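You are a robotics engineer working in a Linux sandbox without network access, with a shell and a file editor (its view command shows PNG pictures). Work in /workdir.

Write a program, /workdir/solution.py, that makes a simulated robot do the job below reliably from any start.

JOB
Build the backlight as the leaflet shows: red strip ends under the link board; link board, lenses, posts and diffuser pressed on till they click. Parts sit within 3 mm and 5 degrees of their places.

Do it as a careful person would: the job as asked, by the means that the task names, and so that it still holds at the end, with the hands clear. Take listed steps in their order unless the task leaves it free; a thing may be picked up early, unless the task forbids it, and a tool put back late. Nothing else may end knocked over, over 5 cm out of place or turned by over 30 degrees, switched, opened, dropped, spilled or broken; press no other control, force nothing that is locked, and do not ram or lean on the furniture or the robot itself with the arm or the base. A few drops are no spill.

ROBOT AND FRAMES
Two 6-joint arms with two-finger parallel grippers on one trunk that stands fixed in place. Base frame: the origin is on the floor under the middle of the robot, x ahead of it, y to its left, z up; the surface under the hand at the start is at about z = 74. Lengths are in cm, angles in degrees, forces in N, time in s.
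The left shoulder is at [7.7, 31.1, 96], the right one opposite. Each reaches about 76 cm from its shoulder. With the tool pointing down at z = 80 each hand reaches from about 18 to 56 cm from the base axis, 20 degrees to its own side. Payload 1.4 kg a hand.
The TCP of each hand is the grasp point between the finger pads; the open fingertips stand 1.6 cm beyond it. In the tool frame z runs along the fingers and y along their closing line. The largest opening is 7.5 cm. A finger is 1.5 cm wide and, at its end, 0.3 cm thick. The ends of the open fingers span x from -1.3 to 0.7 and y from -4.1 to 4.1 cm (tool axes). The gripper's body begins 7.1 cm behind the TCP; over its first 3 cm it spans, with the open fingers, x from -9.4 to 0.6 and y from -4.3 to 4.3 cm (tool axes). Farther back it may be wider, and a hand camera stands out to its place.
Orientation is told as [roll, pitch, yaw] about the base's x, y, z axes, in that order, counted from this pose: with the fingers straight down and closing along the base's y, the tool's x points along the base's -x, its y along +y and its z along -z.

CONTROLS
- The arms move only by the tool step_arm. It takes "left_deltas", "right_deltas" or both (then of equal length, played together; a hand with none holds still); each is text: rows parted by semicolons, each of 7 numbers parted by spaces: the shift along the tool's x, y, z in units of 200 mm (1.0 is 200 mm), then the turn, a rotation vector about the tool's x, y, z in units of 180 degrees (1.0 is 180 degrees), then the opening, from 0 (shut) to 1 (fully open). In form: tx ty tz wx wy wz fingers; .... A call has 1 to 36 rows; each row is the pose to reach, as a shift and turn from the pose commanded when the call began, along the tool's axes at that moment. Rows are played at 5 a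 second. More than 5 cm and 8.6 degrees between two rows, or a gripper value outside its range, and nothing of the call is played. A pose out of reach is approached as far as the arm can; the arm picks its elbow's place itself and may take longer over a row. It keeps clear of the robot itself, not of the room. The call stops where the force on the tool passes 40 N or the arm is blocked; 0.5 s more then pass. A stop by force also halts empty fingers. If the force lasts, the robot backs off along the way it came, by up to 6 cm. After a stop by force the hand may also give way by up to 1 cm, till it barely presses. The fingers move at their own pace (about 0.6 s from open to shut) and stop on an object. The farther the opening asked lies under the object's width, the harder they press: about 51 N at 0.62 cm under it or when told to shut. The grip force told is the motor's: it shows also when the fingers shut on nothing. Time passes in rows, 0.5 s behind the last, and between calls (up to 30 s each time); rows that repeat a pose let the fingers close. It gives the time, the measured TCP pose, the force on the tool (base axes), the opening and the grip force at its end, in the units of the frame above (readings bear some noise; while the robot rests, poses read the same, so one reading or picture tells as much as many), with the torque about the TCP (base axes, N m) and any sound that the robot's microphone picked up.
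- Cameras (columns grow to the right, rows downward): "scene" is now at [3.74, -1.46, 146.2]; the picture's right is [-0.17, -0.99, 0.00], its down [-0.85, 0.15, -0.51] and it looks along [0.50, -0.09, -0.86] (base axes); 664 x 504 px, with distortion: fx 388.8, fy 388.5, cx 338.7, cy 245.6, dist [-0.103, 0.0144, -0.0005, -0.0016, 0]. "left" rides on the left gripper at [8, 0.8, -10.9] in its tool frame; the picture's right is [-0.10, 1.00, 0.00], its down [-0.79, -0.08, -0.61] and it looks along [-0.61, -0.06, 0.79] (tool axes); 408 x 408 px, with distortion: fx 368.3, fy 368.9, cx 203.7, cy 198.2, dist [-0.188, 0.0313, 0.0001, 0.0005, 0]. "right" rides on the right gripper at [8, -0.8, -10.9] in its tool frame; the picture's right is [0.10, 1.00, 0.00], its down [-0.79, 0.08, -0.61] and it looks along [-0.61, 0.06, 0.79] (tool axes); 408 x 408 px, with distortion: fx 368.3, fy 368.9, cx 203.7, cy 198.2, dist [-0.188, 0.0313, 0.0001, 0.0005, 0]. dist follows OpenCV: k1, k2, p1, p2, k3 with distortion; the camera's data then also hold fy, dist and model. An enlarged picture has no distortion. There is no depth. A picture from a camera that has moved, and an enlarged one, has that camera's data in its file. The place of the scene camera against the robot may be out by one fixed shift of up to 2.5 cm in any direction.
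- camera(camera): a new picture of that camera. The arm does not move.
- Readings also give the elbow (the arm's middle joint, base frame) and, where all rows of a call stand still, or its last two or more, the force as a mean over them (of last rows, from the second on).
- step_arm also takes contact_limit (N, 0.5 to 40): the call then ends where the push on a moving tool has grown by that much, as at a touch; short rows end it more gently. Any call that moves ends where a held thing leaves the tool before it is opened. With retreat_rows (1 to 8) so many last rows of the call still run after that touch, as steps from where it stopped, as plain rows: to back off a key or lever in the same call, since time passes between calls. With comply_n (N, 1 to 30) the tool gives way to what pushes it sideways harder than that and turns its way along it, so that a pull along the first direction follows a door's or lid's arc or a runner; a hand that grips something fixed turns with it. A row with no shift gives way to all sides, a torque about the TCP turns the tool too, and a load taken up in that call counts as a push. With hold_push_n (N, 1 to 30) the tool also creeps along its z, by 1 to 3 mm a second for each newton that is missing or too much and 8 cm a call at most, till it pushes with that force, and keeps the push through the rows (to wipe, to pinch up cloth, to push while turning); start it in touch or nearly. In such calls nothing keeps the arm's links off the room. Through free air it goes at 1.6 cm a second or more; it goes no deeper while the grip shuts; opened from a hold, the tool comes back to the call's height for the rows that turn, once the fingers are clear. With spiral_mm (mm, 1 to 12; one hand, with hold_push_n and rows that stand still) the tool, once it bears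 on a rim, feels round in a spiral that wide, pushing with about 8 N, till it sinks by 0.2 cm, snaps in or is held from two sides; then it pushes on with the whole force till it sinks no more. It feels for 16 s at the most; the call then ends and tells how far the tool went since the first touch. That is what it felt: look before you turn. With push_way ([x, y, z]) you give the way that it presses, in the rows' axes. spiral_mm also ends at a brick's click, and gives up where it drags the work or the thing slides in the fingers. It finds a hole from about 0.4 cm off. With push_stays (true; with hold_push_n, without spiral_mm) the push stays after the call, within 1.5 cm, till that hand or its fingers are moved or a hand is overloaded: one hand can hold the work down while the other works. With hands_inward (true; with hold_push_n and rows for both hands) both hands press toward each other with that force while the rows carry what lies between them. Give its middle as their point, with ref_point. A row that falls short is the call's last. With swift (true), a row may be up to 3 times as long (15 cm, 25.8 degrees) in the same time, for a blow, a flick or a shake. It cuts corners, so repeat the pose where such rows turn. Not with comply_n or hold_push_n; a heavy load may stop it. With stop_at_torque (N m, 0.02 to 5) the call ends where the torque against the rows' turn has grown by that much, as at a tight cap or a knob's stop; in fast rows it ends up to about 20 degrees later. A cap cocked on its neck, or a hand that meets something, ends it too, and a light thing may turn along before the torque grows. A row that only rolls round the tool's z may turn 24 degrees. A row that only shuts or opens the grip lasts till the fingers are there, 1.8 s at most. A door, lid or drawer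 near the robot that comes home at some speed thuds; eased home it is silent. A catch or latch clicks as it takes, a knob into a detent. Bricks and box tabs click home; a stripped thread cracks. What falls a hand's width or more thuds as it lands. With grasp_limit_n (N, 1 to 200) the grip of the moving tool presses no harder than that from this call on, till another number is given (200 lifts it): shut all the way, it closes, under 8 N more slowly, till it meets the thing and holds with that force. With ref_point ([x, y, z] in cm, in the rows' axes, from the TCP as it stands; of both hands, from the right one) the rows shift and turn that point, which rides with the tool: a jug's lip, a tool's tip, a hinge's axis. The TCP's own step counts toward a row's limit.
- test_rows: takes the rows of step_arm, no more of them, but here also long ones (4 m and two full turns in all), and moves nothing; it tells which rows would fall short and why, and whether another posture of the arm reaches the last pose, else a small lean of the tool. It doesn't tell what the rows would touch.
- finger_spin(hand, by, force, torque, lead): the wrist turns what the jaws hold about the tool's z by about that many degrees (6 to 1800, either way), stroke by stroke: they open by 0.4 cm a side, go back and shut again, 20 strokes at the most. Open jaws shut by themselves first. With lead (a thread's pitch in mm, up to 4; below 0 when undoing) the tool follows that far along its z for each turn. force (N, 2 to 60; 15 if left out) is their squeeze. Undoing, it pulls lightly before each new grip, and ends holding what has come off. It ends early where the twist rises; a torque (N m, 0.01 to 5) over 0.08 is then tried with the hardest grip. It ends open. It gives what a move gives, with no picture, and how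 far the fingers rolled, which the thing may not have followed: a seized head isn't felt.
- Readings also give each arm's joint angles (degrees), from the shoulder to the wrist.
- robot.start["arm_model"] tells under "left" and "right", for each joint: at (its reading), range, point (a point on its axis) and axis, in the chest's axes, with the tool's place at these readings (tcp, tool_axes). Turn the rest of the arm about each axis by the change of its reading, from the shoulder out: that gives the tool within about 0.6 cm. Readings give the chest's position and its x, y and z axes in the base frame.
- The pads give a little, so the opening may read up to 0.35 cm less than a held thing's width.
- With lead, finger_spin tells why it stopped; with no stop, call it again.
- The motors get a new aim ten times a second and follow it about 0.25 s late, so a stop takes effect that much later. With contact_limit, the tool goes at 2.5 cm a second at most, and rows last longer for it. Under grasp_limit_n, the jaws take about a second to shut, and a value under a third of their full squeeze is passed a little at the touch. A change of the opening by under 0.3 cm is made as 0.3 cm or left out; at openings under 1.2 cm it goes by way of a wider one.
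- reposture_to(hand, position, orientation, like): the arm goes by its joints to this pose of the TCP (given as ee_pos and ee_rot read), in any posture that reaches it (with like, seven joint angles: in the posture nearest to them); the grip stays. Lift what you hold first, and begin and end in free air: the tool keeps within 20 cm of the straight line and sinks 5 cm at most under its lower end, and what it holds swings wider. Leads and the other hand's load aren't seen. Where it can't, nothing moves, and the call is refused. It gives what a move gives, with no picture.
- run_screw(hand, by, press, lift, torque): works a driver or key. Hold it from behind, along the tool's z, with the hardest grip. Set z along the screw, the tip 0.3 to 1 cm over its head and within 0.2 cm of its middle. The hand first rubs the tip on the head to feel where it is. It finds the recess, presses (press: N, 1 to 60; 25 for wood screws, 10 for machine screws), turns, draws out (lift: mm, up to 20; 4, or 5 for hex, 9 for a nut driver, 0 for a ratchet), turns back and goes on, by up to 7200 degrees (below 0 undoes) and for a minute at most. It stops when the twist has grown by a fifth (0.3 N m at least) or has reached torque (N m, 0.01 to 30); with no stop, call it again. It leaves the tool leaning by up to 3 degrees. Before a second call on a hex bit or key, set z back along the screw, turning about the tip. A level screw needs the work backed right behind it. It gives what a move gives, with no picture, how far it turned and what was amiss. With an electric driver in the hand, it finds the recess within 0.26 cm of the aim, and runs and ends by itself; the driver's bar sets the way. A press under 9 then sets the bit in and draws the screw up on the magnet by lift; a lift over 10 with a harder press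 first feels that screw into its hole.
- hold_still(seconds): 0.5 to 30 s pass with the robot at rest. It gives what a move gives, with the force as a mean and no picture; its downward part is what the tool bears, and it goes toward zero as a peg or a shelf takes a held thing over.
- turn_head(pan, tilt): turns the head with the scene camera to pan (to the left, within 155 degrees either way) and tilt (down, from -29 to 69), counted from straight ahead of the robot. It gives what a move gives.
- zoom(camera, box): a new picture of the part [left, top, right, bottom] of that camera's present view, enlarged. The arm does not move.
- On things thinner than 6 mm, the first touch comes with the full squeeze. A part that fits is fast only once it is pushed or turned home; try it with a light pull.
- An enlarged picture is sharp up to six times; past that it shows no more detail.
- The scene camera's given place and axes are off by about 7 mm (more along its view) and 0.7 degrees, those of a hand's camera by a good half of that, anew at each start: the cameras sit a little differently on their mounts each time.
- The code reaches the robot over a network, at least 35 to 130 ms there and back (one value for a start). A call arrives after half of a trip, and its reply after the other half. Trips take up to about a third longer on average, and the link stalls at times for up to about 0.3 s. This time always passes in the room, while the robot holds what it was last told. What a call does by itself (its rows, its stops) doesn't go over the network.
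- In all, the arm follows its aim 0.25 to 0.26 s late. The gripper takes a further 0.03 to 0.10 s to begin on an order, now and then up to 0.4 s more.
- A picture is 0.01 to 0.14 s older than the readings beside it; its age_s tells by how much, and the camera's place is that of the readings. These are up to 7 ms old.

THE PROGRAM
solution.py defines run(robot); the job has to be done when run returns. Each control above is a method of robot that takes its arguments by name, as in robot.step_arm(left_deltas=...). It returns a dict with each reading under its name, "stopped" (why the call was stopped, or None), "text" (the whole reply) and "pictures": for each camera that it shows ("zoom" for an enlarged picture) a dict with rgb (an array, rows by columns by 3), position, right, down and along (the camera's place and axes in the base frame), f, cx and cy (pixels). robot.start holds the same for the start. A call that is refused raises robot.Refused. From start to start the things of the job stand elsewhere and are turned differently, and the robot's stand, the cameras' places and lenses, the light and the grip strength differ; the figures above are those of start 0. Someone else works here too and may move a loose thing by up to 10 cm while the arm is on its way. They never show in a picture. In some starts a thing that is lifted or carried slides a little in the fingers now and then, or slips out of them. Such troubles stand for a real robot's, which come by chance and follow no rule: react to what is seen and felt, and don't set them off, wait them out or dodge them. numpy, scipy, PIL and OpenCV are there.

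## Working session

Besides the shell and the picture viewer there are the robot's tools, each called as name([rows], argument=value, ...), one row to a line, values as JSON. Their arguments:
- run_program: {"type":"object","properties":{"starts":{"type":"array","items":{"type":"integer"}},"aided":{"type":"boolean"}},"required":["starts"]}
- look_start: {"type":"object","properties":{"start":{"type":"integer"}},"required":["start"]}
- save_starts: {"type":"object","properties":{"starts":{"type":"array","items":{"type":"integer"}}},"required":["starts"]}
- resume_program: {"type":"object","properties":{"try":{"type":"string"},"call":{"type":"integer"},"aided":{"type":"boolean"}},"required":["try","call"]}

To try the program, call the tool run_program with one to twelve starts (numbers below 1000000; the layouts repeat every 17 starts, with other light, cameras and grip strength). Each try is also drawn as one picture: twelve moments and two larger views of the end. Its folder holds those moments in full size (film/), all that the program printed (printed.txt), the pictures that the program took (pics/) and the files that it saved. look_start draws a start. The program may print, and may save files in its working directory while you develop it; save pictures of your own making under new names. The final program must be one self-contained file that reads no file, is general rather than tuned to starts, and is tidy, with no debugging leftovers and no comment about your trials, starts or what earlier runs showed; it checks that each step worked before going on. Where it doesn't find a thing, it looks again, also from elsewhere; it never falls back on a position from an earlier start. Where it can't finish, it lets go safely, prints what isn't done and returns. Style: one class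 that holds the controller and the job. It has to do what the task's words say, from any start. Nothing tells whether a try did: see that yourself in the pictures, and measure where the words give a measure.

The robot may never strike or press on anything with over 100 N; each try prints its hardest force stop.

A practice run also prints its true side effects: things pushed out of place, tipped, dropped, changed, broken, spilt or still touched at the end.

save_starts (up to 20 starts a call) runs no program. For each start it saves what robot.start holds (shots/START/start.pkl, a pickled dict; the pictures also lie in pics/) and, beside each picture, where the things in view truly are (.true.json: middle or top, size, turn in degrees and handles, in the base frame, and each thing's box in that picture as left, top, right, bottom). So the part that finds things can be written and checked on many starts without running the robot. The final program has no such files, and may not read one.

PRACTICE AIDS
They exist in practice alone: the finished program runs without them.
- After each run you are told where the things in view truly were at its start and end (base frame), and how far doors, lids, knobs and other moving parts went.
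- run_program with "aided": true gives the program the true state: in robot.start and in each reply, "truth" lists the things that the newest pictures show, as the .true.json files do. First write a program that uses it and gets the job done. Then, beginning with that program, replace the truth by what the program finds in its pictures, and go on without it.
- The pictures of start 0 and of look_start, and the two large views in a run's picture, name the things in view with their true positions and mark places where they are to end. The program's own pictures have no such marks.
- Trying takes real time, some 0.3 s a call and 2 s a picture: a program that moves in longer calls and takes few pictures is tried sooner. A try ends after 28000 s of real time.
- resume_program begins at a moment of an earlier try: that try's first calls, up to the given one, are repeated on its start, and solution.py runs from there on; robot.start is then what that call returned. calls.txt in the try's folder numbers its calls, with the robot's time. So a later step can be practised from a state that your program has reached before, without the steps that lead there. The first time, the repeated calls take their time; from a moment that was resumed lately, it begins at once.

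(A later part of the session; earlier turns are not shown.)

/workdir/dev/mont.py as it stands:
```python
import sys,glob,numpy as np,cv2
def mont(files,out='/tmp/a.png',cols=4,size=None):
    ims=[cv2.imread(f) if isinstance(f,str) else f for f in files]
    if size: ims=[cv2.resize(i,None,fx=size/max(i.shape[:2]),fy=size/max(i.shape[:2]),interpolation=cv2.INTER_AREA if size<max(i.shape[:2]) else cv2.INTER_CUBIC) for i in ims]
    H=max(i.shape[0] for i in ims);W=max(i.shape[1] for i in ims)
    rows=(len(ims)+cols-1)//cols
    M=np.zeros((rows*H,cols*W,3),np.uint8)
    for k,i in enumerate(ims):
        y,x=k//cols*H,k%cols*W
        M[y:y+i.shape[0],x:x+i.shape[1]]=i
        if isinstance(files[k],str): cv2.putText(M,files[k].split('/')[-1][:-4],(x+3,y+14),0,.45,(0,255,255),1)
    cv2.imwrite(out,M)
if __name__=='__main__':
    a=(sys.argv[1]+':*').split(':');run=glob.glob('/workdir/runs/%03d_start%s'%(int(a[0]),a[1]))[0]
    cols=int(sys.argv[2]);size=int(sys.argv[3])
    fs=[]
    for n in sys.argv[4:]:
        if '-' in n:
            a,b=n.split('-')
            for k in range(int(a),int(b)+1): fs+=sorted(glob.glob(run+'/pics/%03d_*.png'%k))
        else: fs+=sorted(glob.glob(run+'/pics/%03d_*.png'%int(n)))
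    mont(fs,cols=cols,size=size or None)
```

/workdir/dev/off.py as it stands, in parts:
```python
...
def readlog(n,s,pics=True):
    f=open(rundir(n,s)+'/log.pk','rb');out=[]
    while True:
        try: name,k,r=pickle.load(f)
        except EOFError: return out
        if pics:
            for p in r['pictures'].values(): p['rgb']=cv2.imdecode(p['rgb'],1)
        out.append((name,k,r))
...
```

```bash
cd /workdir; cut -c1-260 runs/010_start13/dev.txt | head -150
```

```text
fingers [True, True]
  look  6 pan 0.92/454 s8 [-0.09 -0.25 -0.22 -0.21 -0.34  1.27]
fingers [True, True]
  look  8 pan 0.93/503 s3 [-0.16  0.09  0.05 -0.01  0.09 -0.14]
fingers [True, True]
  look  10 pan 0.90/427 s3 [-0.09 -0.03 -0.03 -0.1   0.04 -0.04]
fingers [True, True]
  look  13 pan 0.93/336 s5 [-0.09  0.45 -0.47  0.22 -0.55  4.4 ]
fingers [True, True]
  look  15 pan 0.98/295 s2 [ 0.15 -0.06 -0.01 -0.16 -0.56 -0.08]
fingers [True, True]
  look  17 pan 0.96/281 s2 [ 0.02 -0.06  0.08 -0.03  0.15  0.01]
PICK strip right [36.6   5.   75.25] joints [ 53.29  65.69  53.47  60.81  89.95 -37.71] hold [-0.77  0.    1.23] lean 0
  look 4 19 
  miss [ 0.23 -0.49 -0.21 -0.75 -0.1  -1.12]
  look 1.4 21 
  miss [ 0.07 -0.12  0.16 -0.34  0.05 -0.12]
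  miss [-0.02 -0.1   0.08 -0.33  0.14 -0.02]
  look 0 23 
  miss [-0.   -0.1   0.11 -0.37  0.1  -0.02]
  open 23 t44 F [0.2, -0.2, 0.6] w 3.2 0.0 lag [ 0.26  0.47  1.31 -1.23 -0.44 -0.42] {} 
  shut 24 t45 F [1.2, 1.8, 3.2] w 1.69 56.6 lag [ 0.25  0.52  0.82 -0.5  -0.45 -0.33] {} 
  up 25 t47 F [0.8, 0.7, -0.5] w 1.69 57.4 lag [ 0.08 -1.12 -0.17  0.39 -0.15 -0.02] {} 
  look held 26 *strip 0.93/54 s2 [-0.02  0.06  0.09  0.55 -0.91 -0.13]
  inhand [-0.15  0.04  0.03  0.91 -0.89  0.12]
SEAT [  4.1   33.88 116.19  29.66  89.01  89.47]
  look 4 28 pan 0.88/144 s0 [ 0.01 -0.03 -0.    0.02  0.04 -0.13]; *strip 0.91/115 s3 [-0.02  0.06  0.06  0.3  -0.11  0.05]
  miss [-0.38  0.12 -0.17 -0.18 -0.27  1.06]
  miss [-0.42 -0.11 -0.14  0.03  0.19  0.04]
  look 1.6 30 pan 0.85/98 s0 [ 0.02  0.01  0.03  0.04 -0.02  0.04]; *strip 0.95/115 s1 [-0.01  0.02  0.02  0.09 -0.01  0.01]
  miss [-0.44 -0.11 -0.15  0.08  0.21  0.02]
  miss [-0.06 -0.06 -0.08  0.04  0.   -0.25]
  look hover 32 pan 0.86/81 s1 [-0.02  0.04 -0.    0.03 -0.02  0.1 ]; *strip 0.96/115 s0 [-0.    0.01  0.01  0.04  0.01  0.01]
  miss [-0.04 -0.08 -0.07  0.05  0.02 -0.33]
  trimmed [ 0.07 -0.03 -0.03  0.16 -0.15  0.09]
  look hover 34 pan 0.86/82 s1 [ 0.02  0.01  0.01 -0.   -0.06 -0.05]; *strip 0.97/115 s0 [-0.    0.01  0.    0.03  0.01  0.01]
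  miss [ 0.06 -0.03 -0.03  0.18 -0.1   0.13]
  trimmed [ 0.02 -0.02 -0.02  0.24  0.07 -0.16]
  look hover 36 pan 0.86/84 s0 [-0.01  0.01  0.    0.01 -0.01 -0.03]; *strip 0.97/115 s0 [-0.    0.01  0.    0.02  0.02  0.01]
  miss [ 0.02 -0.02 -0.02  0.25  0.09 -0.14]
  down [ 0.01  0.    0.08  0.35  0.14 -0.1 ]
  down 37 t60 F [0.2, 0.4, 3.5] w 1.69 57.2 lag [ 0.2   0.93  0.61 -0.61 -0.34  0.25] {} 
  look down 38 *strip 0.90/39 s1 [ 0.01 -0.01  0.   -0.02 -0.05  0.01]
  miss [ 0.01  0.    0.08  0.34  0.09 -0.1 ]
  push 4 39 t62 F [0.6, 0.4, 7.1] w 1.69 56.8 lag [0.02 1.66 0.85 0.22 0.7  0.04] {} 
  miss [-0.04 -0.12 -0.03 -0.02  0.12 -0.08]
time_s: 62.2
left_ee_pos: [23.98, 44.15, 99.85]
left_ee_rot: [1.3, -0.9, 30.3]
left_ft_force: [0.3, 0.3, 0.9]
left_mean force: [0.53, 0.4, -0.1]
left_moment: [0.02, -0.01, 0.01]
left_width: 4.48
left_gripper_force: 0.1
left_joint angles: [-36.2, -0.8, 0.0, 101.1, 78.7, 91.2, -6.0]
left_elbow: [7.32, 30.98, 122.41]
right_ee_pos: [40.26, -22.89, 76.03]
right_ee_rot: [2.1, 0.5, -81.0]
right_ft_force: [0.6, 0.4, 7.1]
right_mean force: [0.57, 0.26, 6.92]
right_moment: [-0.09, 0.03, 0.02]
right_width: 1.69
right_gripper_force: 56.8
right_joint angles: [4.2, 33.4, 0.0, 116.0, 28.5, 89.3, 85.2]
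right_elbow: [22.48, -28.81, 118.0]
right joints allow a turn about the tool's z of: [30.0, -210.0]
chest position: [-0.01, -0.01, 96.0]
chest axes: [[1.0, 0.0, 0.0001], [0.0, 1.0, -0.0001], [-0.0001, 0.0001, 1.0]]
head pan, tilt: [-0.1, 58.1]
  eased 41 t64 F [0.5, -0.8, 1.0] w 1.69 57.4 lag [-0.02  0.15 -0.02  0.06  0.12 -0.03] {} 
  miss [ 0.02 -0.09  0.05  0.07 -0.04 -0.1 ]
  look eased 42 *strip 0.92/38 s1 [ 0.01 -0.01 -0.01 -0.63 -0.13 -0.1 ]
  miss [ 0.02 -0.1   0.04 -0.56 -0.17 -0.19]
  look after 45 pan 0.94/34 s1 [ 0.03 -0.05  0.01 -0.08 -0.01  0.02]
  FINAL [ 0.02 -0.05 -0.   -0.14 -0.15 -0.07]
PICK strip right [31.19  4.9  75.25] joints [ 58.65  56.99  70.8   52.37  89.47 -32.44] hold [-0.77  0.    1.23] lean 0
  look 4 47 
  miss [ 0.14 -0.29  0.12  0.17  0.25 -0.76]
  look 1.4 49 
  miss [ 0.   -0.11  0.13 -0.14  0.23 -0.24]
  miss [-0.01 -0.05  0.01 -0.01  0.05  0.27]
  look 0 51 
  miss [-0.01 -0.07  0.01 -0.1   0.04  0.29]
  open 51 t77 F [0.3, 0.7, -0.1] w 3.2 0.1 lag [ 0.31  0.82  0.43 -0.42  0.42 -0.12] {} 
  shut 52 t79 F [0.0, 0.6, 1.2] w 1.69 57.4 lag [ 0.27  0.8   0.42 -0.41  0.28 -0.05] {} 
  up 53 t80 F [1.5, 1.7, -0.8] w 1.69 57.0 lag [ 0.09 -1.03 -0.13  0.28  0.04 -0.01] {} 
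  look held 54 *strip 0.93/54 s1 [-0.02  0.04 -0.04  0.43 -0.47 -0.35]
  inhand [-0.09  0.03  0.03  0.48 -0.5   0.34]
SEAT [ 4.26 48.36 88.89 42.97 89.38 89.43]
  look 4 56 pan 0.88/130 s2 [-0.11  0.01 -0.06  0.1   0.16 -0.04]; *strip 0.94/115 s2 [-0.02  0.04  0.04  0.24 -0.16  0.12]
  miss [ 0.13  0.24  0.15 -0.13 -0.63  1.21]
  miss [-0.07  0.07 -0.04  0.01  0.29  0.21]
  look 1.6 58 pan 0.92/96 s2 [ 0.03 -0.02  0.05  0.02 -0.04 -0.1 ]; *strip 0.96/115 s1 [-0.01  0.01  0.01  0.09  0.01  0.05]
  miss [-0.1   0.11 -0.08  0.07  0.33  0.3 ]
  miss [-0.05  0.01 -0.02 -0.16 -0.   -0.1 ]
  look hover 60 pan 0.94/85 s0 [-0.01  0.01 -0.    0.02  0.01 -0.02]; *strip 0.98/115 s1 [-0.01  0.01  0.01  0.04  0.02  0.05]
  miss [-0.04  0.   -0.01 -0.14 -0.   -0.07]
  trimmed [-0.04 -0.06 -0.09 -0.03 -0.17  0.03]
  look hover 62 pan 0.96/85 s0 [ 0.    0.    0.    0.02 -0.   -0.03]; *strip 0.98/115 s0 [-0.    0.    0.    0.02  0.02  0.04]
  miss [-0.04 -0.06 -0.09 -0.04 -0.16  0.04]
  trimmed [-0.03 -0.02 -0.17  0.09 -0.04 -0.03]
  look hover 64 pan 0.94/83 s1 [ 0.02  0.01  0.    0.03 -0.02 -0.01]; *strip 0.99/115 s0 [-0.    0.    0.    0.01  0.02  0.05]
  miss [-0.04 -0.02 -0.17  0.07  0.   -0.02]
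  trimmed [ 0.01 -0.02 -0.18  0.1  -0.18 -0.03]
  down [-0.06 -0.02  0.03  0.19 -0.26 -0.11]
  down 66 t95 F [1.0, 0.6, 2.9] w 1.69 56.9 lag [-0.07  1.04  0.21 -0.16 -0.26  0.12] {} 
  look down 67 *strip 0.90/42 s1 [ 0.01 -0.01  0.   -0.03 -0.02  0.04]
  miss [-0.06 -0.02  0.03  0.18 -0.28 -0.1 ]
  push 4 68 t97 F [1.4, 0.8, 6.8] w 1.69 56.8 lag [-0.06  1.82  1.19  0.03  0.76  0.06] {} 
  miss [-0.09 -0.1  -0.1  -0.1  -0.14 -0.05]
time_s: 96.6
left_ee_pos: [23.93, 44.12, 99.86]
left_ee_rot: [1.3, -0.9, 30.3]
left_ft_force: [-0.1, 0.1, -0.2]
left_mean force: [0.22, -0.03, 0.3]
left_moment: [0.02, -0.06, 0.03]
left_width: 4.48
left_gripper_force: 0.0
left_joint angles: [-36.3, -0.9, 0.0, 101.2, 78.7, 91.2, -6.0]
left_elbow: [7.29, 30.89, 122.39]
right_ee_pos: [48.63, -22.37, 76.09]
right_ee_rot: [2.0, 0.2, -81.0]
right_ft_force: [1.4, 0.8, 6.8]
right_mean force: [0.4, 0.27, 5.79]
right_moment: [-0.1, 0.03, -0.04]
right_width: 1.69
right_gripper_force: 56.8
right_joint angles: [4.2, 47.4, 0.0, 89.3, 41.2, 89.7, 85.3]
right_elbow: [27.41, -28.4, 113.9]
right joints allow a turn about the tool's z of: [30.0, -210.0]
chest position: [-0.01, -0.01, 96.0]
chest axes: [[1.0, 0.0, 0.0001], [0.0, 1.0, -0.0001], [-0.0001, 0.0001, 1.0]]
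head pan, tilt: [-0.1, 58.1]
  eased 70 t98 F [-0.6, 1.0, 0.1] w 1.69 56.8 lag [ 0.02  0.24 -0.09  0.04  0.12  0.02] {} 
  miss [-0.06 -0.08  0.04 -0.01 -0.31 -0.04]
  look eased 71 *strip 0.93/42 s0 [ 0.01 -0.01 -0.01 -0.19 -0.03  0.13]
  miss [-0.05 -0.09  0.02 -0.2  -0.34  0.09]
  look after 74 pan 0.88/48 s1 [ 0.   -0.01  0.04 -0.03 -0.03 -0.01]
  FINAL [ 0.02 -0.07 -0.03  0.01 -0.08  0.04]
PICK board right [46.28  5.19 74.56] joints [ 42.08  74.18  36.26  58.87  84.84 -22.51] hold [ 0.   -0.13  1.85] lean 12
  look 4 76 
  miss [ 0.29 -0.4   0.31 -0.11 -0.24 -0.96]
  look 1.4 78 board 0.61/139 s3 [-0.05  0.05  0.05 -0.02 -0.07  0.09] NO
  miss [-0.17 -0.19 -0.25 -0.41  0.19 -0.3 ]
  miss [-0.07  0.05  0.18 -0.1  -0.12 -0.15]
  look 0 80 board 0.61/137 s4 [-0.09  0.04  0.06 -0.04 -0.04  0.12] NO
  miss [-0.07  0.05  0.18 -0.1  -0.12 -0.15]
  open 80 t111 F [-0.6, -0.1, 0.3] w 3.01 0.1 lag [ 0.14  1.19 -0.23  0.05 -0.67 -0.49] {} 
  shut 81 t112 F [-1.4, -2.1, 0.9] w 1.49 57.2 lag [ 0.12  1.17 -0.44  0.3  -0.48 -0.22] {} 
  up 82 t114 F [-2.2, -2.1, -0.1] w 1.49 57.2 lag [ 0.19 -0.47 -0.73  0.32 -0.01 -0.04] {} 
```

```bash
cd /workdir; cat > dev/cond.sh <<'E'
#!/bin/bash
# condensed dev log
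grep -v -E '^(left_|right_|right joints|left joints|chest|head pan|time_s)' "$1" | sed -E 's/ +/ /g; s/\{\}//' | cut -c1-${2:-200}
E
chmod +x dev/cond.sh; dev/cond.sh runs/010_start13/dev.txt | awk '/PICK board/{f=1} f' | grep -v -E 'trimmed|look (4|1.4|0|1.6|hover) ' | head -130
```

```text
PICK board right [46.28 5.19 74.56] joints [ 42.08 74.18 36.26 58.87 84.84 -22.51] hold [ 0. -0.13 1.85] lean 12
 miss [ 0.29 -0.4 0.31 -0.11 -0.24 -0.96]
 miss [-0.17 -0.19 -0.25 -0.41 0.19 -0.3 ]
 miss [-0.07 0.05 0.18 -0.1 -0.12 -0.15]
 miss [-0.07 0.05 0.18 -0.1 -0.12 -0.15]
 open 80 t111 F [-0.6, -0.1, 0.3] w 3.01 0.1 lag [ 0.14 1.19 -0.23 0.05 -0.67 -0.49]  
 shut 81 t112 F [-1.4, -2.1, 0.9] w 1.49 57.2 lag [ 0.12 1.17 -0.44 0.3 -0.48 -0.22]  
 up 82 t114 F [-2.2, -2.1, -0.1] w 1.49 57.2 lag [ 0.19 -0.47 -0.73 0.32 -0.01 -0.04]  
 look held 83 *board 0.64/100 s2 [ 0. 0.01 0.11 -0.57 -1.37 0.26]
 inhand [ 0.02 0.05 0.08 1.39 -0.1 -0.57]
SEAT [ -4.51 38.46 102.39 28.35 86.84 -8.26]
 miss [0.07 0.21 0.12 0. 0.28 0.36]
 miss [-0.05 0.06 -0.01 -0.05 0.51 0.07]
 miss [-0.05 0.03 0.01 -0.03 0.54 0.1 ]
 miss [ 0.02 0.01 -0. 0.08 -0.04 0.01]
 miss [ 0.04 -0.01 -0.01 0.02 -0.07 0. ]
 down [ 0.02 -0.03 0.18 0.02 0.02 -0. ]
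 down 90 t122 F [-1.2, 0.9, 4.0] w 1.49 57.1 lag [-0.16 1.16 0.41 -0.96 -0.32 0.24]  
 look down 91 pan 1.00/28 s0 [-0. -0. -0.01 -0.03 -0. 0.03]; *board 0.53/104 s2 [-0.03 -0. 0.04 -0.09 0.18 -0.02] NO
 miss [ 0.01 -0.03 0.19 0.04 0.02 -0.02]
 push 4 92 t124 F [0.3, 0.0, 7.9] w 1.49 56.7 lag [-0.05 1.89 0.99 0.44 0.16 0. ]  
 miss [-0.02 -0.02 0.14 0.04 0.02 0.02]
 push 8 93 t126 F [0.2, 0.3, 11.2] w 1.49 57.0 lag [-0.09 2.99 1.67 0.64 0.16 -0.17]  
 miss [-0.04 -0.03 0.08 -0.02 0.1 -0.04]
 push 14 94 t128 F [-0.8, -0.4, 15.6] w 1.49 57.1 lag [-0.08 4.71 2.49 0.83 0.45 -0.12]  
 miss [-0.12 -0.02 -0.03 -0.04 0.29 -0.01]
 push 20 95 t130 F [-0.9, 1.2, 22.6] w 1.49 56.7 lag [-0.03 6.35 3.31 1.11 0.57 -0.23] {'heard': 'snap'} 
 miss [-0.19 -0.03 -0.23 -0.05 0.49 -0.02]
 push 28 96 t132 F [-1.2, 0.9, 29.6] w 1.49 56.4 lag [ 0.07 8.26 4.07 1.2 0.71 -0.28]  
 miss [-0.68 -0.01 -0.83 -0. 1.5 -0.03]
 eased 98 t134 F [-1.4, 0.0, 4.9] w 1.49 56.1 lag [ 0.06 1.04 0.59 -0.32 0.1 -0. ]  
 miss [-0.03 -0.04 0.01 -0.04 0.21 -0.03]
 look eased 99 pan 0.69/41 s2 [-0.03 -0.02 -0.06 -0.07 0.05 -0. ]; *board 0.58/103 s5 [-0.08 -0.02 0.09 -1.27 0.14 -0.15] NO
 miss [-0. -0.03 0.06 0.02 0.16 -0.03]
 look after 102 pan 0.67/92 s2 [ 0.09 -0.02 0.02 -0.09 -0.15 0.02]
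 FINAL [-0.07 -0.01 0.2 -1.08 -0.38 -0.22]
PICK lens right [ 31.09 -12.32 73.97] joints [ 36.06 35.63 114.39 30.48 89.53 1.4 ] hold [-0.02 0. 1.77] lean 0
 miss [ 0.1 -0.06 -0.05 0.47 -0.03 -0.08]
 miss [-0.09 -0.07 -0.06 -0.07 0.46 0. ]
 miss [-0. 0.04 0.03 0.13 0.21 0. ]
 miss [ 0.02 0.03 0.01 0.09 0.19 -0.01]
 open 108 t146 F [0.4, -0.8, 2.4] w 3.2 0.1 lag [ 0.4 0.69 0.47 -0.68 0.58 0.33]  
 shut 109 t148 F [2.1, -0.1, 3.7] w 1.69 56.8 lag [ 0.44 0.62 0.58 -0.69 0.28 0.37]  
 up 110 t149 F [0.4, 0.2, -1.2] w 1.69 56.7 lag [ 0.12 -0.93 -0.46 0.19 -0.01 0.02]  
 look held 111 *lens 1.00/37 s1 [-0.05 -0. 0.06 0.54 -0.13 -0. ]
 inhand [ 0.08 0.01 -0.05 -0.38 -0.52 0. ]
SEAT [ 3.23 41.36 100.57 39.39 90.4 0.12]
 miss [-0.07 0.21 -0.05 0.18 -0.17 0.13]
 miss [ 0.09 0.05 0.02 0.12 -0.32 0.24]
 miss [ 0.07 0.06 0.04 0.02 -0.16 0.21]
 miss [-0.03 0.04 -0.02 -0.03 0.23 0.14]
 miss [-0.03 0.03 -0. 0.02 0.31 0.11]
 miss [-0.04 0.02 -0. 0.03 0.37 0.11]
 miss [-0.05 -0.01 -0.07 -0.05 0.35 0.1 ]
 down [-0.05 -0.01 0.2 -0.02 0.14 0.1 ]
 down 123 t160 F [0.0, 0.7, 5.2] w 1.69 56.9 lag [-0.28 1.26 0.34 -0.52 0.37 0.34]  
 look down 124 pan 0.84/38 s1 [ 0.01 0.01 0. 0.06 -0.06 -0.02]; *lens 0.94/37 s0 [ 0. 0. 0.01 -0. 0. -0. ]
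 miss [-0.07 -0.02 0.21 -0.06 0.19 0.1 ]
 push 4 125 t161 F [0.6, -0.2, 7.1] w 1.69 56.9 lag [-0.03 1.71 0.76 -1.16 0.02 0.09]  
 miss [-0.08 -0. 0.17 0.01 0.2 0.17]
 push 8 126 t163 F [1.3, 0.0, 9.7] w 1.69 56.6 lag [-0.11 2.63 1.21 -1.74 -0.24 -0.08] {'heard': 'snap'} 
 miss [-0.06 -0. 0.01 -0.04 0.07 0.11]
 push 14 127 t165 F [1.0, 0.3, 17.4] w 1.69 56.8 lag [-0.01 4.1 2.13 -3.5 -0.17 0.14]  
 miss [-0.06 0.01 -0.09 0.02 0.19 0.18]
 push 20 128 t167 F [0.2, -0.6, 22.6] w 1.69 56.6 lag [-0. 5.75 2.71 -4.97 -0.36 0.06]  
 miss [-0.06 0.01 -0.15 0.01 0.29 0.18]
 push 28 129 t168 F [-0.7, 0.4, 30.3] w 1.69 57.4 lag [-0.05 7.47 3.3 -6.67 -0.54 0.05]  
 miss [-0.27 -0. -0.47 -0.05 0.78 0.15]
 eased 131 t170 F [0.2, 1.0, 3.7] w 1.69 57.1 lag [ 0.14 0.73 0.36 -0.69 0.03 0.04]  
 miss [-0.03 0. 0.07 0.01 0.33 0.16]
 look eased 132 pan 0.76/37 s2 [-0.03 0.05 -0.01 0.09 0. 0.02]; *lens 0.96/37 s0 [ 0. 0. 0.02 0.11 -0.24 -0. ]
 miss [-0.01 -0.04 0.1 0.05 0.08 0.11]
 look after 135 pan 0.81/63 s4 [-0.04 0.04 0.05 0.06 -0.02 0.04]
 FINAL [-0.01 -0.08 0.1 -0.11 -0.25 -0. ]
PICK lens right [53.09 -4.89 73.94] joints [28.77 73.26 39.87 55.52 88.27 -6.25] hold [ 0.08 -0.1 1.87] lean 12
 miss [ 0.44 -0.24 1.24 0.6 -1.2 -0.71]
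 miss [-0.2 -0.07 -0.08 -0.21 0.35 -0.1 ]
 miss [-0.03 0.06 0.22 0.03 -0.09 -0.02]
 miss [-0.02 0.09 0.22 0.04 -0.1 -0.01]
 open 141 t182 F [0.7, 0.8, 0.1] w 3.2 0.1 lag [ 0.19 1.04 0.27 -0.42 -0.41 -0.22]  
 shut 142 t184 F [0.1, -0.5, 2.5] w 1.67 57.1 lag [ 0.19 0.87 0.38 -0.5 -0.23 -0.22]  
 up 143 t185 F [1.5, 0.7, -0.3] w 1.67 56.8 lag [ 0.1 -1. -0.62 0.33 -0.05 0.01]  
 look held 144 *lens 0.90/39 s1 [ 0.02 0.03 0.1 0.4 -0.8 -0.02]
 inhand [ 0.06 0.02 0.12 0.13 -0.77 -0.01]
SEAT [ 11.67 32.04 115.13 22.35 89.55 -0.98]
 miss [-0.3 0.27 -0.49 0.13 1.07 0.86]
 miss [-0.06 -0.04 -0.11 -0.02 0.26 0.2 ]
 miss [-0.06 -0. -0.12 -0.1 0.4 0.18]
 miss [-0.03 0. -0.04 -0.07 0.3 0.06]
 miss [-0.04 0. -0.05 -0.06 0.44 0.07]
 miss [-0.06 0. -0.05 -0.04 0.52 0.07]
 miss [-0.06 -0. -0.06 -0.08 0.63 0.06]
 down [-0.05 -0. 0.14 -0.03 0.45 0.07]
 down 156 t197 F [0.5, 0.1, 4.3] w 1.67 57.5 lag [-0.21 1.02 0.57 -0.88 0.41 0.46]  
 look down 157 *lens 1.00/39 s0 [-0. 0. 0. 0.02 0.02 0. ]
 miss [0. 0.01 0.17 0.01 0.37 0.06]
 push 4 158 t199 F [0.0, 0.3, 6.0] w 1.67 56.2 lag [-0.01 1.71 0.95 0.37 0.1 -0.01]  
 miss [-0.03 0.03 0.12 0.07 0.39 0.07]
 push 8 159 t200 F [-0.5, 0.2, 9.8] w 1.67 57.2 lag [-0.06 2.66 1.42 0.82 0.04 0.03] {'heard': 'snap'} 
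 miss [-0.06 0.02 -0.01 0.06 0.4 0.11]
 push 14 160 t202 F [0.3, -0.1, 16.6] w 1.67 57.2 lag [-0.01 4.31 2.16 1.02 0.02 -0.13]  
 miss [-0.11 0.02 -0.1 0.07 0.4 0.01]
 push 20 161 t204 F [-0.6, 0.2, 23.9] w 1.67 57.1 lag [0.05 5.78 2.99 1.02 0.17 0.03]  
 miss [-0.22 0. -0.22 0.07 0.61 0.06]
 push 28 162 t206 F [-0.3, 0.7, 29.6] w 1.67 56.8 lag [ 0.01 7.24 3.89 1.06 0.15 -0.02]  
 miss [-0.66 -0.09 -0.71 -0.13 1.58 0.07]
 eased 164 t208 F [-1.4, -0.3, 4.1] w 1.67 56.7 lag [ 0.07 1.05 0.54 -0.29 0.05 0.04]  
 miss [-0.01 0.03 0.03 0.15 0.31 0.08]
 look eased 165 *lens 0.99/39 s0 [-0. 0. 0.01 0.06 -0.01 0. ]
 miss [0.01 0.04 0.05 0.21 0.26 0.08]
 look after 168 pan 0.85/47 s7 [ 0.1 0.09 0.09 0.1 -0.27 0.05]
 FINAL [-0.01 -0.04 0.05 0.06 -0.33 0.01]
PICK diffuser right [ 48.76 -57.19 74. ] joints [-21.75 64.6 55.85 60.23 90.21 -22.88] hold [0.02 8.32 2.85] lean 0
 miss [ 0.3 0.18 0. 0.14 -0.82 -0.03]
 miss [-0.06 0.02 -0.13 -0. 0.23 -0.09]
 miss [ 0.17 -0.12 0.22 -0.17 -0.47 -0.2 ]
 miss [ 0.18 -0.13 0.27 -0.27 -0.49 -0.19]
 open 174 t218 F [-0.8, -0.5, -0.1] w 2.38 0.1 lag [-0.1 0.67 0.76 -0.49 -0.32 -0.33]  
 shut 175 t220 F [1.7, -0.2, 3.2] w 1.13 57.0 lag [-0.12 0.72 0.46 -0.28 -0.23 -0.35]  
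 up 176 t222 F [-1.2, -0.8, -2.1] w 1.13 56.8 lag [-0.05 -1.83 -1.01 0.57 0.51 0.06]  
 look held 177 
 inhand [ 0.18 0. 0.27 -0. 0.48 -0. ]
SEAT [ 22.06 25.15 120.96 34.42 89.26 -72.42]
 miss [-0.85 -0.2 -0.64 -0.23 2.28 -0.39]
 miss [-0.67 -0.08 -0.46 0.05 1.11 0.09]
 miss [-0.68 -0.08 -0.44 -0.19 1.44 0.07]
 miss [-0.35 -0.18 -0.27 -0.4 0.51 0.03]
 miss [-0.35 -0.18 -0.26 -0.41 0.69 0.02]
 miss [-0.27 -0.1 -0.32 -0.23 0.74 0. ]
 miss [-0.26 -0.12 -0.33 -0.27 0.81 -0.03]
```

View /workdir/runs/010_start13/film.png

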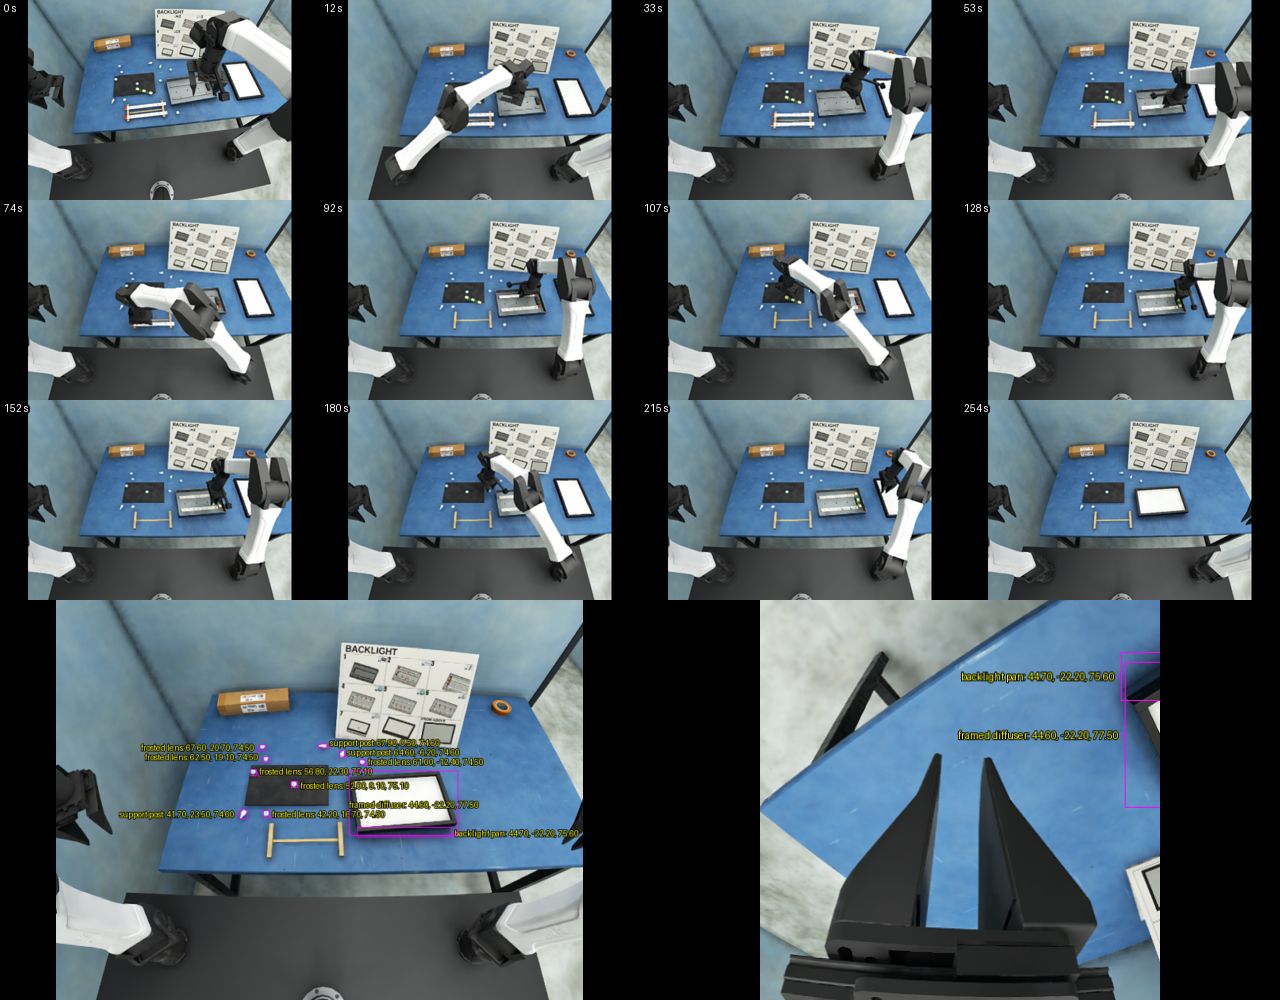

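```bash
cd /workdir; for s in 13 0 15; do echo == $s; dev/cond.sh runs/010_start$s/dev.txt 170 | awk '/PICK diffuser/{f=1} f' | grep -v -E 'trimmed' | awk '/SEAT/{f=1} f' | tail -n 26; done; for s in 0 15; do dev/cond.sh runs/010_start$s/dev.txt 170 | grep -E 'PICK|FINAL|heard|MISSED|no plan|inhand|held thing|NO' ; done
```

```text
== 13
 look hover 183 *diffuser 0.88/49 s0 [-0. -0. 0.01 -0.01 0.17 -0.02]; pan 0.00/72 s0 [0. 0. 0. 0. 0. 0.] NO; strip 0.00/84 s0 [-0.01 -0. -0.01 -0.01 0.02 0. ] NO; lens 0.
 miss [-0.35 -0.18 -0.26 -0.41 0.69 0.02]
 look hover 185 *diffuser 0.88/48 s0 [-0. -0. 0.01 0.02 0.14 -0.02]; pan 0.00/72 s0 [-0. -0. -0. -0. 0. 0.] NO; strip 0.00/85 s0 [ 0.01 0. 0. 0. -0.02 -0. ] NO; lens 0.00
 miss [-0.27 -0.1 -0.32 -0.23 0.74 0. ]
 look hover 187 *diffuser 0.88/48 s0 [ 0. -0. 0.01 0.02 0.07 -0.02]; pan 0.00/72 s0 [ 0. 0. 0. 0. -0. -0.] NO; strip 0.00/84 s0 [ 0.01 0. 0.01 0.01 -0.02 -0. ] NO; lens 0
 miss [-0.26 -0.12 -0.33 -0.27 0.81 -0.03]
 down [-0.07 -0.16 0.39 -0.38 0.4 -0.07]
 down 189 t234 F [0.0, 0.0, 4.0] w 1.13 57.5 lag [ 0. 1.06 0.32 -1.31 -0.65 -0.2 ]  
 look down 190 strip 0.02/39 s0 [-0.04 -0.01 -0.01 -0.01 0.06 0. ] NO; lens 0.00/26 s0 [-0. -0. 0. -0. 0. -0.] NO
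 miss [-0.07 -0.16 0.39 -0.38 0.4 -0.07]
 push 4 191 t236 F [0.7, 0.1, 5.7] w 1.13 57.0 lag [ 0.01 1.4 0.83 -0.07 -0.98 0.02]  
 miss [-0.12 -0.15 0.22 -0.34 0.49 -0.06]
 push 8 192 t238 F [-0.1, 0.7, 10.5] w 1.13 56.8 lag [ 0.1 2.42 1.42 -0.48 -1.8 0.01]  
 miss [-0.13 -0.15 0.15 -0.27 0.5 -0.08]
 push 14 193 t239 F [-0.4, -0.2, 17.5] w 1.13 57.2 lag [ 0.04 3.82 2.16 -0.92 -2.98 0.05]  
 miss [-0.18 -0.14 0.09 -0.22 0.59 -0.06]
 push 20 194 t241 F [0.0, 0.4, 24.0] w 1.13 56.7 lag [ 0. 5.11 2.87 -1.15 -4.17 0.02]  
 miss [-0.22 -0.12 -0. -0.16 0.7 -0.06]
 push 28 195 t243 F [-0.5, 1.3, 29.6] w 1.13 57.1 lag [-0.01 6.39 3.48 -1.53 -5.75 0.02]  
 miss [-0.65 -0.25 -0.56 -0.4 1.56 -0.05]
 eased 197 t245 F [0.2, 0.5, 6.1] w 1.13 56.8 lag [-0.02 0.87 0.62 -0.48 -0.54 -0.03]  
 miss [-0.08 -0.17 0.23 -0.38 0.46 -0.07]
 look eased 198 strip 0.00/37 s0 [-0.02 -0. -0.01 -0.01 0.03 0. ] NO; lens 0.00/24 s0 [ 0. 0. -0. 0. 0. 0.] NO
 miss [-0.08 -0.17 0.23 -0.38 0.46 -0.07]
 look after 201 pan 0.00/28 s0 [ 0. 0. 0. 0. -0. 0.] NO; strip 0.00/59 s0 [-0. -0. 0. -0. 0. -0.] NO; strip 0.00/68 s0 [-0. -0. -0. -0. 0. -0.] NO; lens 0.00/47 s0 [-0. 0
 FINAL [ 0. -0. 0. -0. 0. 0.]
== 0
 look hover 132 *diffuser 0.97/29 s0 [ 0. 0.01 -0. 0.14 0.27 0.03]; pan 0.00/71 s0 [0. 0. 0. 0. 0. 0.] NO; strip 0.00/67 s0 [0. 0. 0. 0. 0. 0.] NO
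 miss [-0.14 -0.34 -0.12 -0.28 0.68 0.1 ]
 look hover 134 *diffuser 1.00/29 s0 [ 0. 0. -0. 0.12 0.25 0.02]; pan 0.00/76 s0 [-0. 0. -0. 0. 0. 0.] NO; strip 0.00/72 s0 [-0. 0. -0. -0. 0. 0.] NO
 miss [-0.12 -0.2 -0.12 -0.11 0.8 0.2 ]
 look hover 136 *diffuser 0.97/29 s0 [ 0. 0. -0. 0.09 0.21 0.01]; pan 0.00/76 s0 [ 0. -0. -0. -0. -0. -0.] NO; strip 0.00/72 s0 [0. 0. 0. 0. 0. 0.] NO
 miss [-0.1 -0.18 -0.12 0.04 0.9 0.23]
 down [ 0.12 -0.01 0.23 0.36 0.77 0.09]
 down 138 t181 F [-0.3, -0.8, 0.2] w 1.15 50.4 lag [ 0.43 -0.03 0.6 -0.57 -0.42 0.07]  
 look down 139 
 miss [ 0.12 -0.01 0.23 0.36 0.77 0.09]
 push 4 140 t182 F [-0.5, -0.3, 7.2] w 1.15 51.4 lag [ 0.24 1.48 0.79 -0.84 0.56 0.16]  
 miss [ 0.08 -0.04 0.02 0.39 0.86 0.13]
 push 8 141 t184 F [-1.1, 1.2, 11.6] w 1.15 50.8 lag [ 0.23 2.64 1.52 -1.92 0.94 0.16]  
 miss [ 0.09 -0.06 -0.03 0.51 0.94 0.11]
 push 14 142 t186 F [-3.0, 0.6, 18.0] w 1.15 51.2 lag [ 0.23 4.04 2.14 -3.03 1.71 0.27]  
 miss [ 0.07 -0.05 -0.16 0.98 1.13 0.07]
 push 20 143 t188 F [-1.2, 0.3, 23.9] w 1.15 51.8 lag [ 0.06 5.57 3.12 -4.76 1.78 -0.04]  
 miss [ 0.07 -0.09 -0.26 0.96 1.43 -0.02]
 push 28 144 t190 F [-2.5, -0.3, 31.4] w 1.15 51.1 lag [ 0.05 7.25 3.67 -6.43 2.36 0.09]  
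 miss [-0.23 -0.15 -0.73 0.89 2.27 -0.04]
 eased 146 t192 F [-1.2, -0.5, 7.6] w 1.15 51.3 lag [-0.01 0.97 0.32 -0.47 0.24 -0.02]  
 miss [ 0.1 -0.04 -0.01 1.18 1.53 -0.04]
 look eased 147 
 miss [ 0.1 -0.04 -0.01 1.18 1.53 -0.04]
 look after 150 strip 0.00/52 s0 [ 0. 0. 0. 0. -0. 0.] NO
 FINAL [ 0. 0. 0. -0. 0. -0.]
== 15
 look hover 156 *diffuser 0.69/70 s4 [-0.09 -0.01 -0.01 0.18 0.68 0.09]; pan 0.00/63 s0 [0. 0. 0. 0. 0. 0.] NO; strip 0.00/86 s0 [0. 0. 0. 0. 0. 0.] NO; strip 0.01/85 s0 
 miss [-0.49 -0.13 -0.27 0.03 1.15 -0.23]
 look hover 158 *diffuser 0.64/70 s0 [ 0. 0.01 -0.01 0.05 0.06 0.01]; pan 0.00/73 s0 [ 0. 0. 0. 0. -0. -0.] NO; strip 0.00/94 s0 [0. 0. 0. 0. 0. 0.] NO; strip 0.01/87 s1 
 miss [ 0.04 -0.1 -0.24 -0.09 0.32 0.05]
 look hover 160 *diffuser 0.62/70 s0 [ 0. 0.01 -0.01 0.03 0.04 0. ]; pan 0.00/73 s0 [-0. 0. 0. 0.01 0.01 0. ] NO; strip 0.00/91 s0 [0. 0. 0. 0. 0. 0.] NO; strip 0.01/84 s
 miss [-0.01 -0.1 -0.25 -0.06 0.52 0.02]
 down [-0.14 0.02 0.19 0.27 0.72 0.12]
 down 162 t198 F [0.8, -1.5, 1.5] w 1.15 52.1 lag [ 0.02 0.82 0.47 -1.22 -0.52 0.28]  
 look down 163 strip 0.02/51 s0 [-0.02 0.04 -0. 0.05 0.04 0. ] NO
 miss [-0.14 0.02 0.19 0.27 0.72 0.12]
 push 4 164 t200 F [1.0, -1.1, 5.9] w 1.15 52.4 lag [ 0.09 1.47 1.07 0.24 -0.33 -0.09]  
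 miss [-0.14 -0.01 0.09 0.23 0.81 0.02]
 push 8 165 t202 F [2.1, -1.4, 10.8] w 1.15 52.1 lag [-0.11 2.45 1.64 0.25 -0.48 0.02]  
 miss [-0.17 0.01 0.03 0.27 0.93 0.05]
 push 14 166 t203 F [0.1, -0.9, 15.3] w 1.15 51.9 lag [ 0.09 3.89 2.21 0.63 -0.61 0.1 ]  
 miss [-0.24 0.04 -0.06 0.35 0.98 0.12]
 push 20 167 t205 F [0.5, -0.9, 22.4] w 1.15 52.3 lag [ 0.04 5.22 3.1 0.65 -0.87 -0.05]  
 miss [-0.29 0.05 -0.17 0.39 1.11 0.08]
 push 28 168 t207 F [-1.0, 0.3, 28.7] w 1.15 51.6 lag [ 0.01 6.39 3.95 0.71 -1.14 -0.1 ]  
 miss [-0.69 0.12 -0.71 0.57 2.07 0.02]
 eased 170 t209 F [-0.9, 0.8, 7.2] w 1.13 52.2 lag [ 0.01 1.32 0.45 -0.44 -0.1 0.05]  
 miss [-0.13 -0.01 0.08 0.25 0.84 0.05]
 look eased 171 strip 0.02/49 s0 [-0. 0.01 -0. 0.01 0.01 -0. ] NO
 miss [-0.13 -0.01 0.08 0.25 0.84 0.05]
 look after 174 diffuser 0.56/32 s6 [-0.04 0.12 0.23 0.89 1.44 -0.12] NO; pan 0.00/66 s0 [0. 0. 0. 0. 0. 0.] NO; strip 0.00/127 s0 [ 0. -0. -0. -0. 0. -0.] NO; strip 0.02
 FINAL [ 0. 0. 0. 0. -0. -0.]
PICK strip left [32.3 11. 75.25] joints [ 24.39 25.7 126.44 23.44 78.7 -65.09] hold [-6.88 0. 1.33] lean 12
 inhand [-0.07 -0.02 0.01 -0.97 -0.37 -0.31]
 FINAL [ 0.08 -0.04 -0.02 -0.16 -0.2 -0.12]
PICK strip left [37.69 11.01 75.25] joints [ 11.92 31.8 117.76 25.71 66.23 -76.97] hold [-9.04 0. 1.36] lean 24
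 up 52 t79 F [0.1, 0.7, -1.5] w 0.0 39.2 lag [0. 0. 0. 0. 0. 0.]  stopped in row 6 (left hand): the held thing left the tool; the commanded pose is now the measured one
 look held 53 *strip 0.20/49 s3 [-0.08 0.02 0.04 1.23 0.25 -0.58] NO
 inhand [ 0.22 0. 0.1 -0. 0.16 0. ]
MISSED
no plan board
PICK lens right [33.17 -3.1 73.96] joints [44.49 48.03 89.95 42.15 89.84 1.86] hold [ 0.01 -0.02 1.77] lean 0
 inhand [ 0.02 0.01 -0.04 -0.35 -0.74 0. ]
 look hover 69 pan 0.58/33 s1 [ 0.03 0.01 0.01 -0. -0.03 0.11] NO; *lens 0.92/37 s0 [ 0. 0. -0. 0.02 0.09 0. ]
 look hover 71 pan 0.55/33 s5 [ 0.03 0.06 0.03 0.09 -0.06 0.09] NO; *lens 0.95/37 s0 [ 0. 0. -0. -0. 0.05 0. ]
 look down 73 pan 0.61/31 s1 [-0.03 -0.02 -0.01 -0.02 0.03 0.08] NO; *lens 0.90/37 s0 [ 0. 0. -0. 0.03 0.04 0. ]
 push 8 75 t107 F [0.4, 0.9, 11.6] w 1.67 50.9 lag [ 0.03 2.74 1.31 -1.8 -0.11 0.02] {'heard': 'snap'} 
 look eased 81 pan 0.55/29 s2 [ 0.02 -0.03 -0.04 -0.09 -0.01 0.07] NO; *lens 0.92/37 s0 [ 0. 0.01 0. 0.22 0.08 -0. ]
 FINAL [-0.01 -0.05 0.06 0.47 -0.26 0. ]
PICK lens right [43.81 14.01 73.95] joints [49.6 71.66 43.77 40.89 91.02 3.48] hold [0.18 0.23 1.9 ] lean 24
 inhand [ 0.35 0.01 0.34 -0.25 -1.51 0.05]
 push 4 107 t142 F [-1.4, -0.3, 7.5] w 1.64 51.7 lag [ 0.21 1.67 1.11 1.55 -0.02 0.11] {'heard': 'snap'} 
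 FINAL [ 0. -0.01 0.07 0.49 -0.4 -0.01]
PICK diffuser right [ 43.4 -49.91 74. ] joints [-35.17 32.46 116.23 31.92 90.31 86.07] hold [ 0.02 -8.32 2.85] lean 0
 inhand [ 0.08 -0. 0.04 0. 0.16 0. ]
 look 4 128 *diffuser 0.96/27 s0 [ 0.01 0.02 -0. 0.23 0.02 0.02]; pan 0.00/107 s0 [ 0. -0. 0. -0. -0. -0.] NO; strip 0.00/83 s0 [ 0. 0. 0. 0. -0. -0.] NO
 look 1.6 130 *diffuser 1.00/28 s0 [ 0. 0.01 -0. 0.19 0.29 0.03]; pan 0.00/70 s0 [-0. 0. -0. -0. 0. 0.] NO; strip 0.00/65 s0 [-0. 0. -0. 0. 0. 0.] NO
 look hover 132 *diffuser 0.97/29 s0 [ 0. 0.01 -0. 0.14 0.27 0.03]; pan 0.00/71 s0 [0. 0. 0. 0. 0. 0.] NO; strip 0.00/67 s0 [0. 0. 0. 0. 0. 0.] NO
 look hover 134 *diffuser 1.00/29 s0 [ 0. 0. -0. 0.12 0.25 0.02]; pan 0.00/76 s0 [-0. 0. -0. 0. 0. 0.] NO; strip 0.00/72 s0 [-0. 0. -0. -0. 0. 0.] NO
 look hover 136 *diffuser 0.97/29 s0 [ 0. 0. -0. 0.09 0.21 0.01]; pan 0.00/76 s0 [ 0. -0. -0. -0. -0. -0.] NO; strip 0.00/72 s0 [0. 0. 0. 0. 0. 0.] NO
 look after 150 strip 0.00/52 s0 [ 0. 0. 0. 0. -0. 0.] NO
 FINAL [ 0. 0. 0. -0. 0. -0.]
PICK strip right [36. 12.6 75.25] joints [ 57.14 69.45 44.73 56.39 82.44 -38.25] hold [-0.62 0. 1.33] lean 12
 inhand [ 0.03 0.02 -0.06 -0.07 0.46 0.16]
 FINAL [-0.01 -0.01 0.03 0.33 -0.38 -0.18]
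PICK strip right [30.69 12.03 75.27] joints [ 63.5 66.3 51.75 57.12 85.85 -32.6 ] hold [-0.69 0. 1.29] lean 6
 inhand [-0.05 0.04 -0.07 0.79 -0.22 -0.02]
 FINAL [-0.03 -0.02 0.01 0.27 -0.23 0.03]
no plan board
PICK lens right [31.7 -6.69 73.96] joints [ 44.53 41.44 103.6 35.36 89.22 -0.5 ] hold [-0.01 0.02 1.77] lean 0
 inhand [-0.05 0.02 0.03 -0.23 -0.13 -0. ]
 push 8 99 t125 F [1.0, 0.2, 10.5] w 1.7 51.6 lag [-0.05 3.1 1.4 -1.73 0.26 -0.04] {'heard': 'snap'} 
 FINAL [-0. -0.03 0.07 -0.22 -0.3 0. ]
PICK lens right [46. -8.2 73.95] joints [29.38 62.64 62.35 55.71 89.13 6.74] hold [-0. -0.02 1.77] lean 0
 inhand [-0.04 0.02 -0.06 0.19 -0.62 0. ]
 push 14 133 t165 F [-0.1, -0.1, 16.4] w 1.7 52.0 lag [-0.03 4.36 1.92 -3.22 -0.02 -0.09] {'heard': 'snap'} 
 FINAL [-0.01 -0.05 0.06 -0.15 0.08 0.01]
PICK diffuser right [ 64.7 -57.6 74. ] joints [-30.7 73.67 37.36 58.53 93.63 16.11] hold [-8.13 -8.32 2.95] lean 12
 look 4 143 diffuser 0.06/147 s1 [ 0.08 0.1 0.01 0.04 -0.05 0.18] NO
 look 1.4 145 diffuser 0.59/37 s8 [ 0.25 0.23 0.07 0.1 -0.18 0.09] NO
 inhand [ 0.14 -0. 0.23 -0. 0.19 -0. ]
 look 4 152 *diffuser 0.59/74 s7 [ 0.13 0.15 0.08 0.69 0.57 -0.17] NO; pan 0.08/130 s1 [ 0.08 0.01 0.04 0.01 -0.12 -0.01] NO; strip 0.00/126 s0 [0. 0. 0. 0. 0. 0.] NO; st
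 look 1.6 154 *diffuser 0.65/69 s4 [-0.13 0.04 -0.05 0.69 -1.25 -0.39]; pan 0.00/64 s0 [0. 0. 0. 0. 0. 0.] NO; strip 0.00/85 s0 [0. 0. 0. 0. 0. 0.] NO; strip 0.00/87 s0 [
 look hover 156 *diffuser 0.69/70 s4 [-0.09 -0.01 -0.01 0.18 0.68 0.09]; pan 0.00/63 s0 [0. 0. 0. 0. 0. 0.] NO; strip 0.00/86 s0 [0. 0. 0. 0. 0. 0.] NO; strip 0.01/85 s0 
 look hover 158 *diffuser 0.64/70 s0 [ 0. 0.01 -0.01 0.05 0.06 0.01]; pan 0.00/73 s0 [ 0. 0. 0. 0. -0. -0.] NO; strip 0.00/94 s0 [0. 0. 0. 0. 0. 0.] NO; strip 0.01/87 s1 
 look hover 160 *diffuser 0.62/70 s0 [ 0. 0.01 -0.01 0.03 0.04 0. ]; pan 0.00/73 s0 [-0. 0. 0. 0.01 0.01 0. ] NO; strip 0.00/91 s0 [0. 0. 0. 0. 0. 0.] NO; strip 0.01/84 s
 look down 163 strip 0.02/51 s0 [-0.02 0.04 -0. 0.05 0.04 0. ] NO
 look eased 171 strip 0.02/49 s0 [-0. 0.01 -0. 0.01 0.01 -0. ] NO
 look after 174 diffuser 0.56/32 s6 [-0.04 0.12 0.23 0.89 1.44 -0.12] NO; pan 0.00/66 s0 [0. 0. 0. 0. 0. 0.] NO; strip 0.00/127 s0 [ 0. -0. -0. -0. 0. -0.] NO; strip 0.02
 FINAL [ 0. 0. 0. 0. -0. -0.]
```

```bash
cd /workdir; dev/cond.sh runs/010_start0/dev.txt 170 | awk '/PICK strip left \[37/{f=1} f' | head -12; cd dev; cat > c3.py <<'E'
from off import *
def pics(run,s,ns):
    L=readlog(run,s,False);return [cv2.imdecode(list(L[n][2]['pictures'].values())[-1]['rgb'],1)[...,::-1] for n in ns]
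if __name__=='__main__':
    ims=[]
    for a in sys.argv[3:]:
        r,s,n=a.split(':');ims+=pics(int(r),s,[int(x) for x in n.split(',')])
    mont([np.ascontiguousarray(i) for i in ims],cols=int(sys.argv[1]),size=int(sys.argv[2]))
E
cp c3.py pv.py; python3 pv.py 4 380 10:0:50,53 10:13:78,83,91,102,124,135 10:15:143,145,152,174
```

```text
PICK strip left [37.69 11.01 75.25] joints [ 11.92 31.8 117.76 25.71 66.23 -76.97] hold [-9.04 0. 1.36] lean 24
 look 4 46 pan 0.86/146 s1 [ 0.02 0.03 -0.05 -0.04 0.13 0.07]
 miss [ 0.15 -0.07 0.19 0.44 -0.35 0.07]
 look 1.4 48 
 miss [ 0.07 -0.12 0.26 0.07 -0.14 -0.41]
 miss [ 0.12 -0.17 0.16 -0.23 -0.54 -0.29]
 look 0 50 
 miss [ 0.12 -0.16 0.18 -0.16 -0.54 -0.31]
 open 50 t76 F [0.1, 0.5, 1.4] w 3.18 0.0 lag [-0.1 1.03 0.03 -0.14 -0.33 0.47]  
 shut 51 t78 F [0.1, 0.0, 2.1] w 1.71 50.6 lag [-0.18 1. 0.07 -0.17 -0.31 0.31]  
 up 52 t79 F [0.1, 0.7, -1.5] w 0.0 39.2 lag [0. 0. 0. 0. 0. 0.]  stopped in row 6 (left hand): the held thing left the tool; the commanded pose is now the measured one
 look held 53 *strip 0.20/49 s3 [-0.08 0.02 0.04 1.23 0.25 -0.58] NO
```

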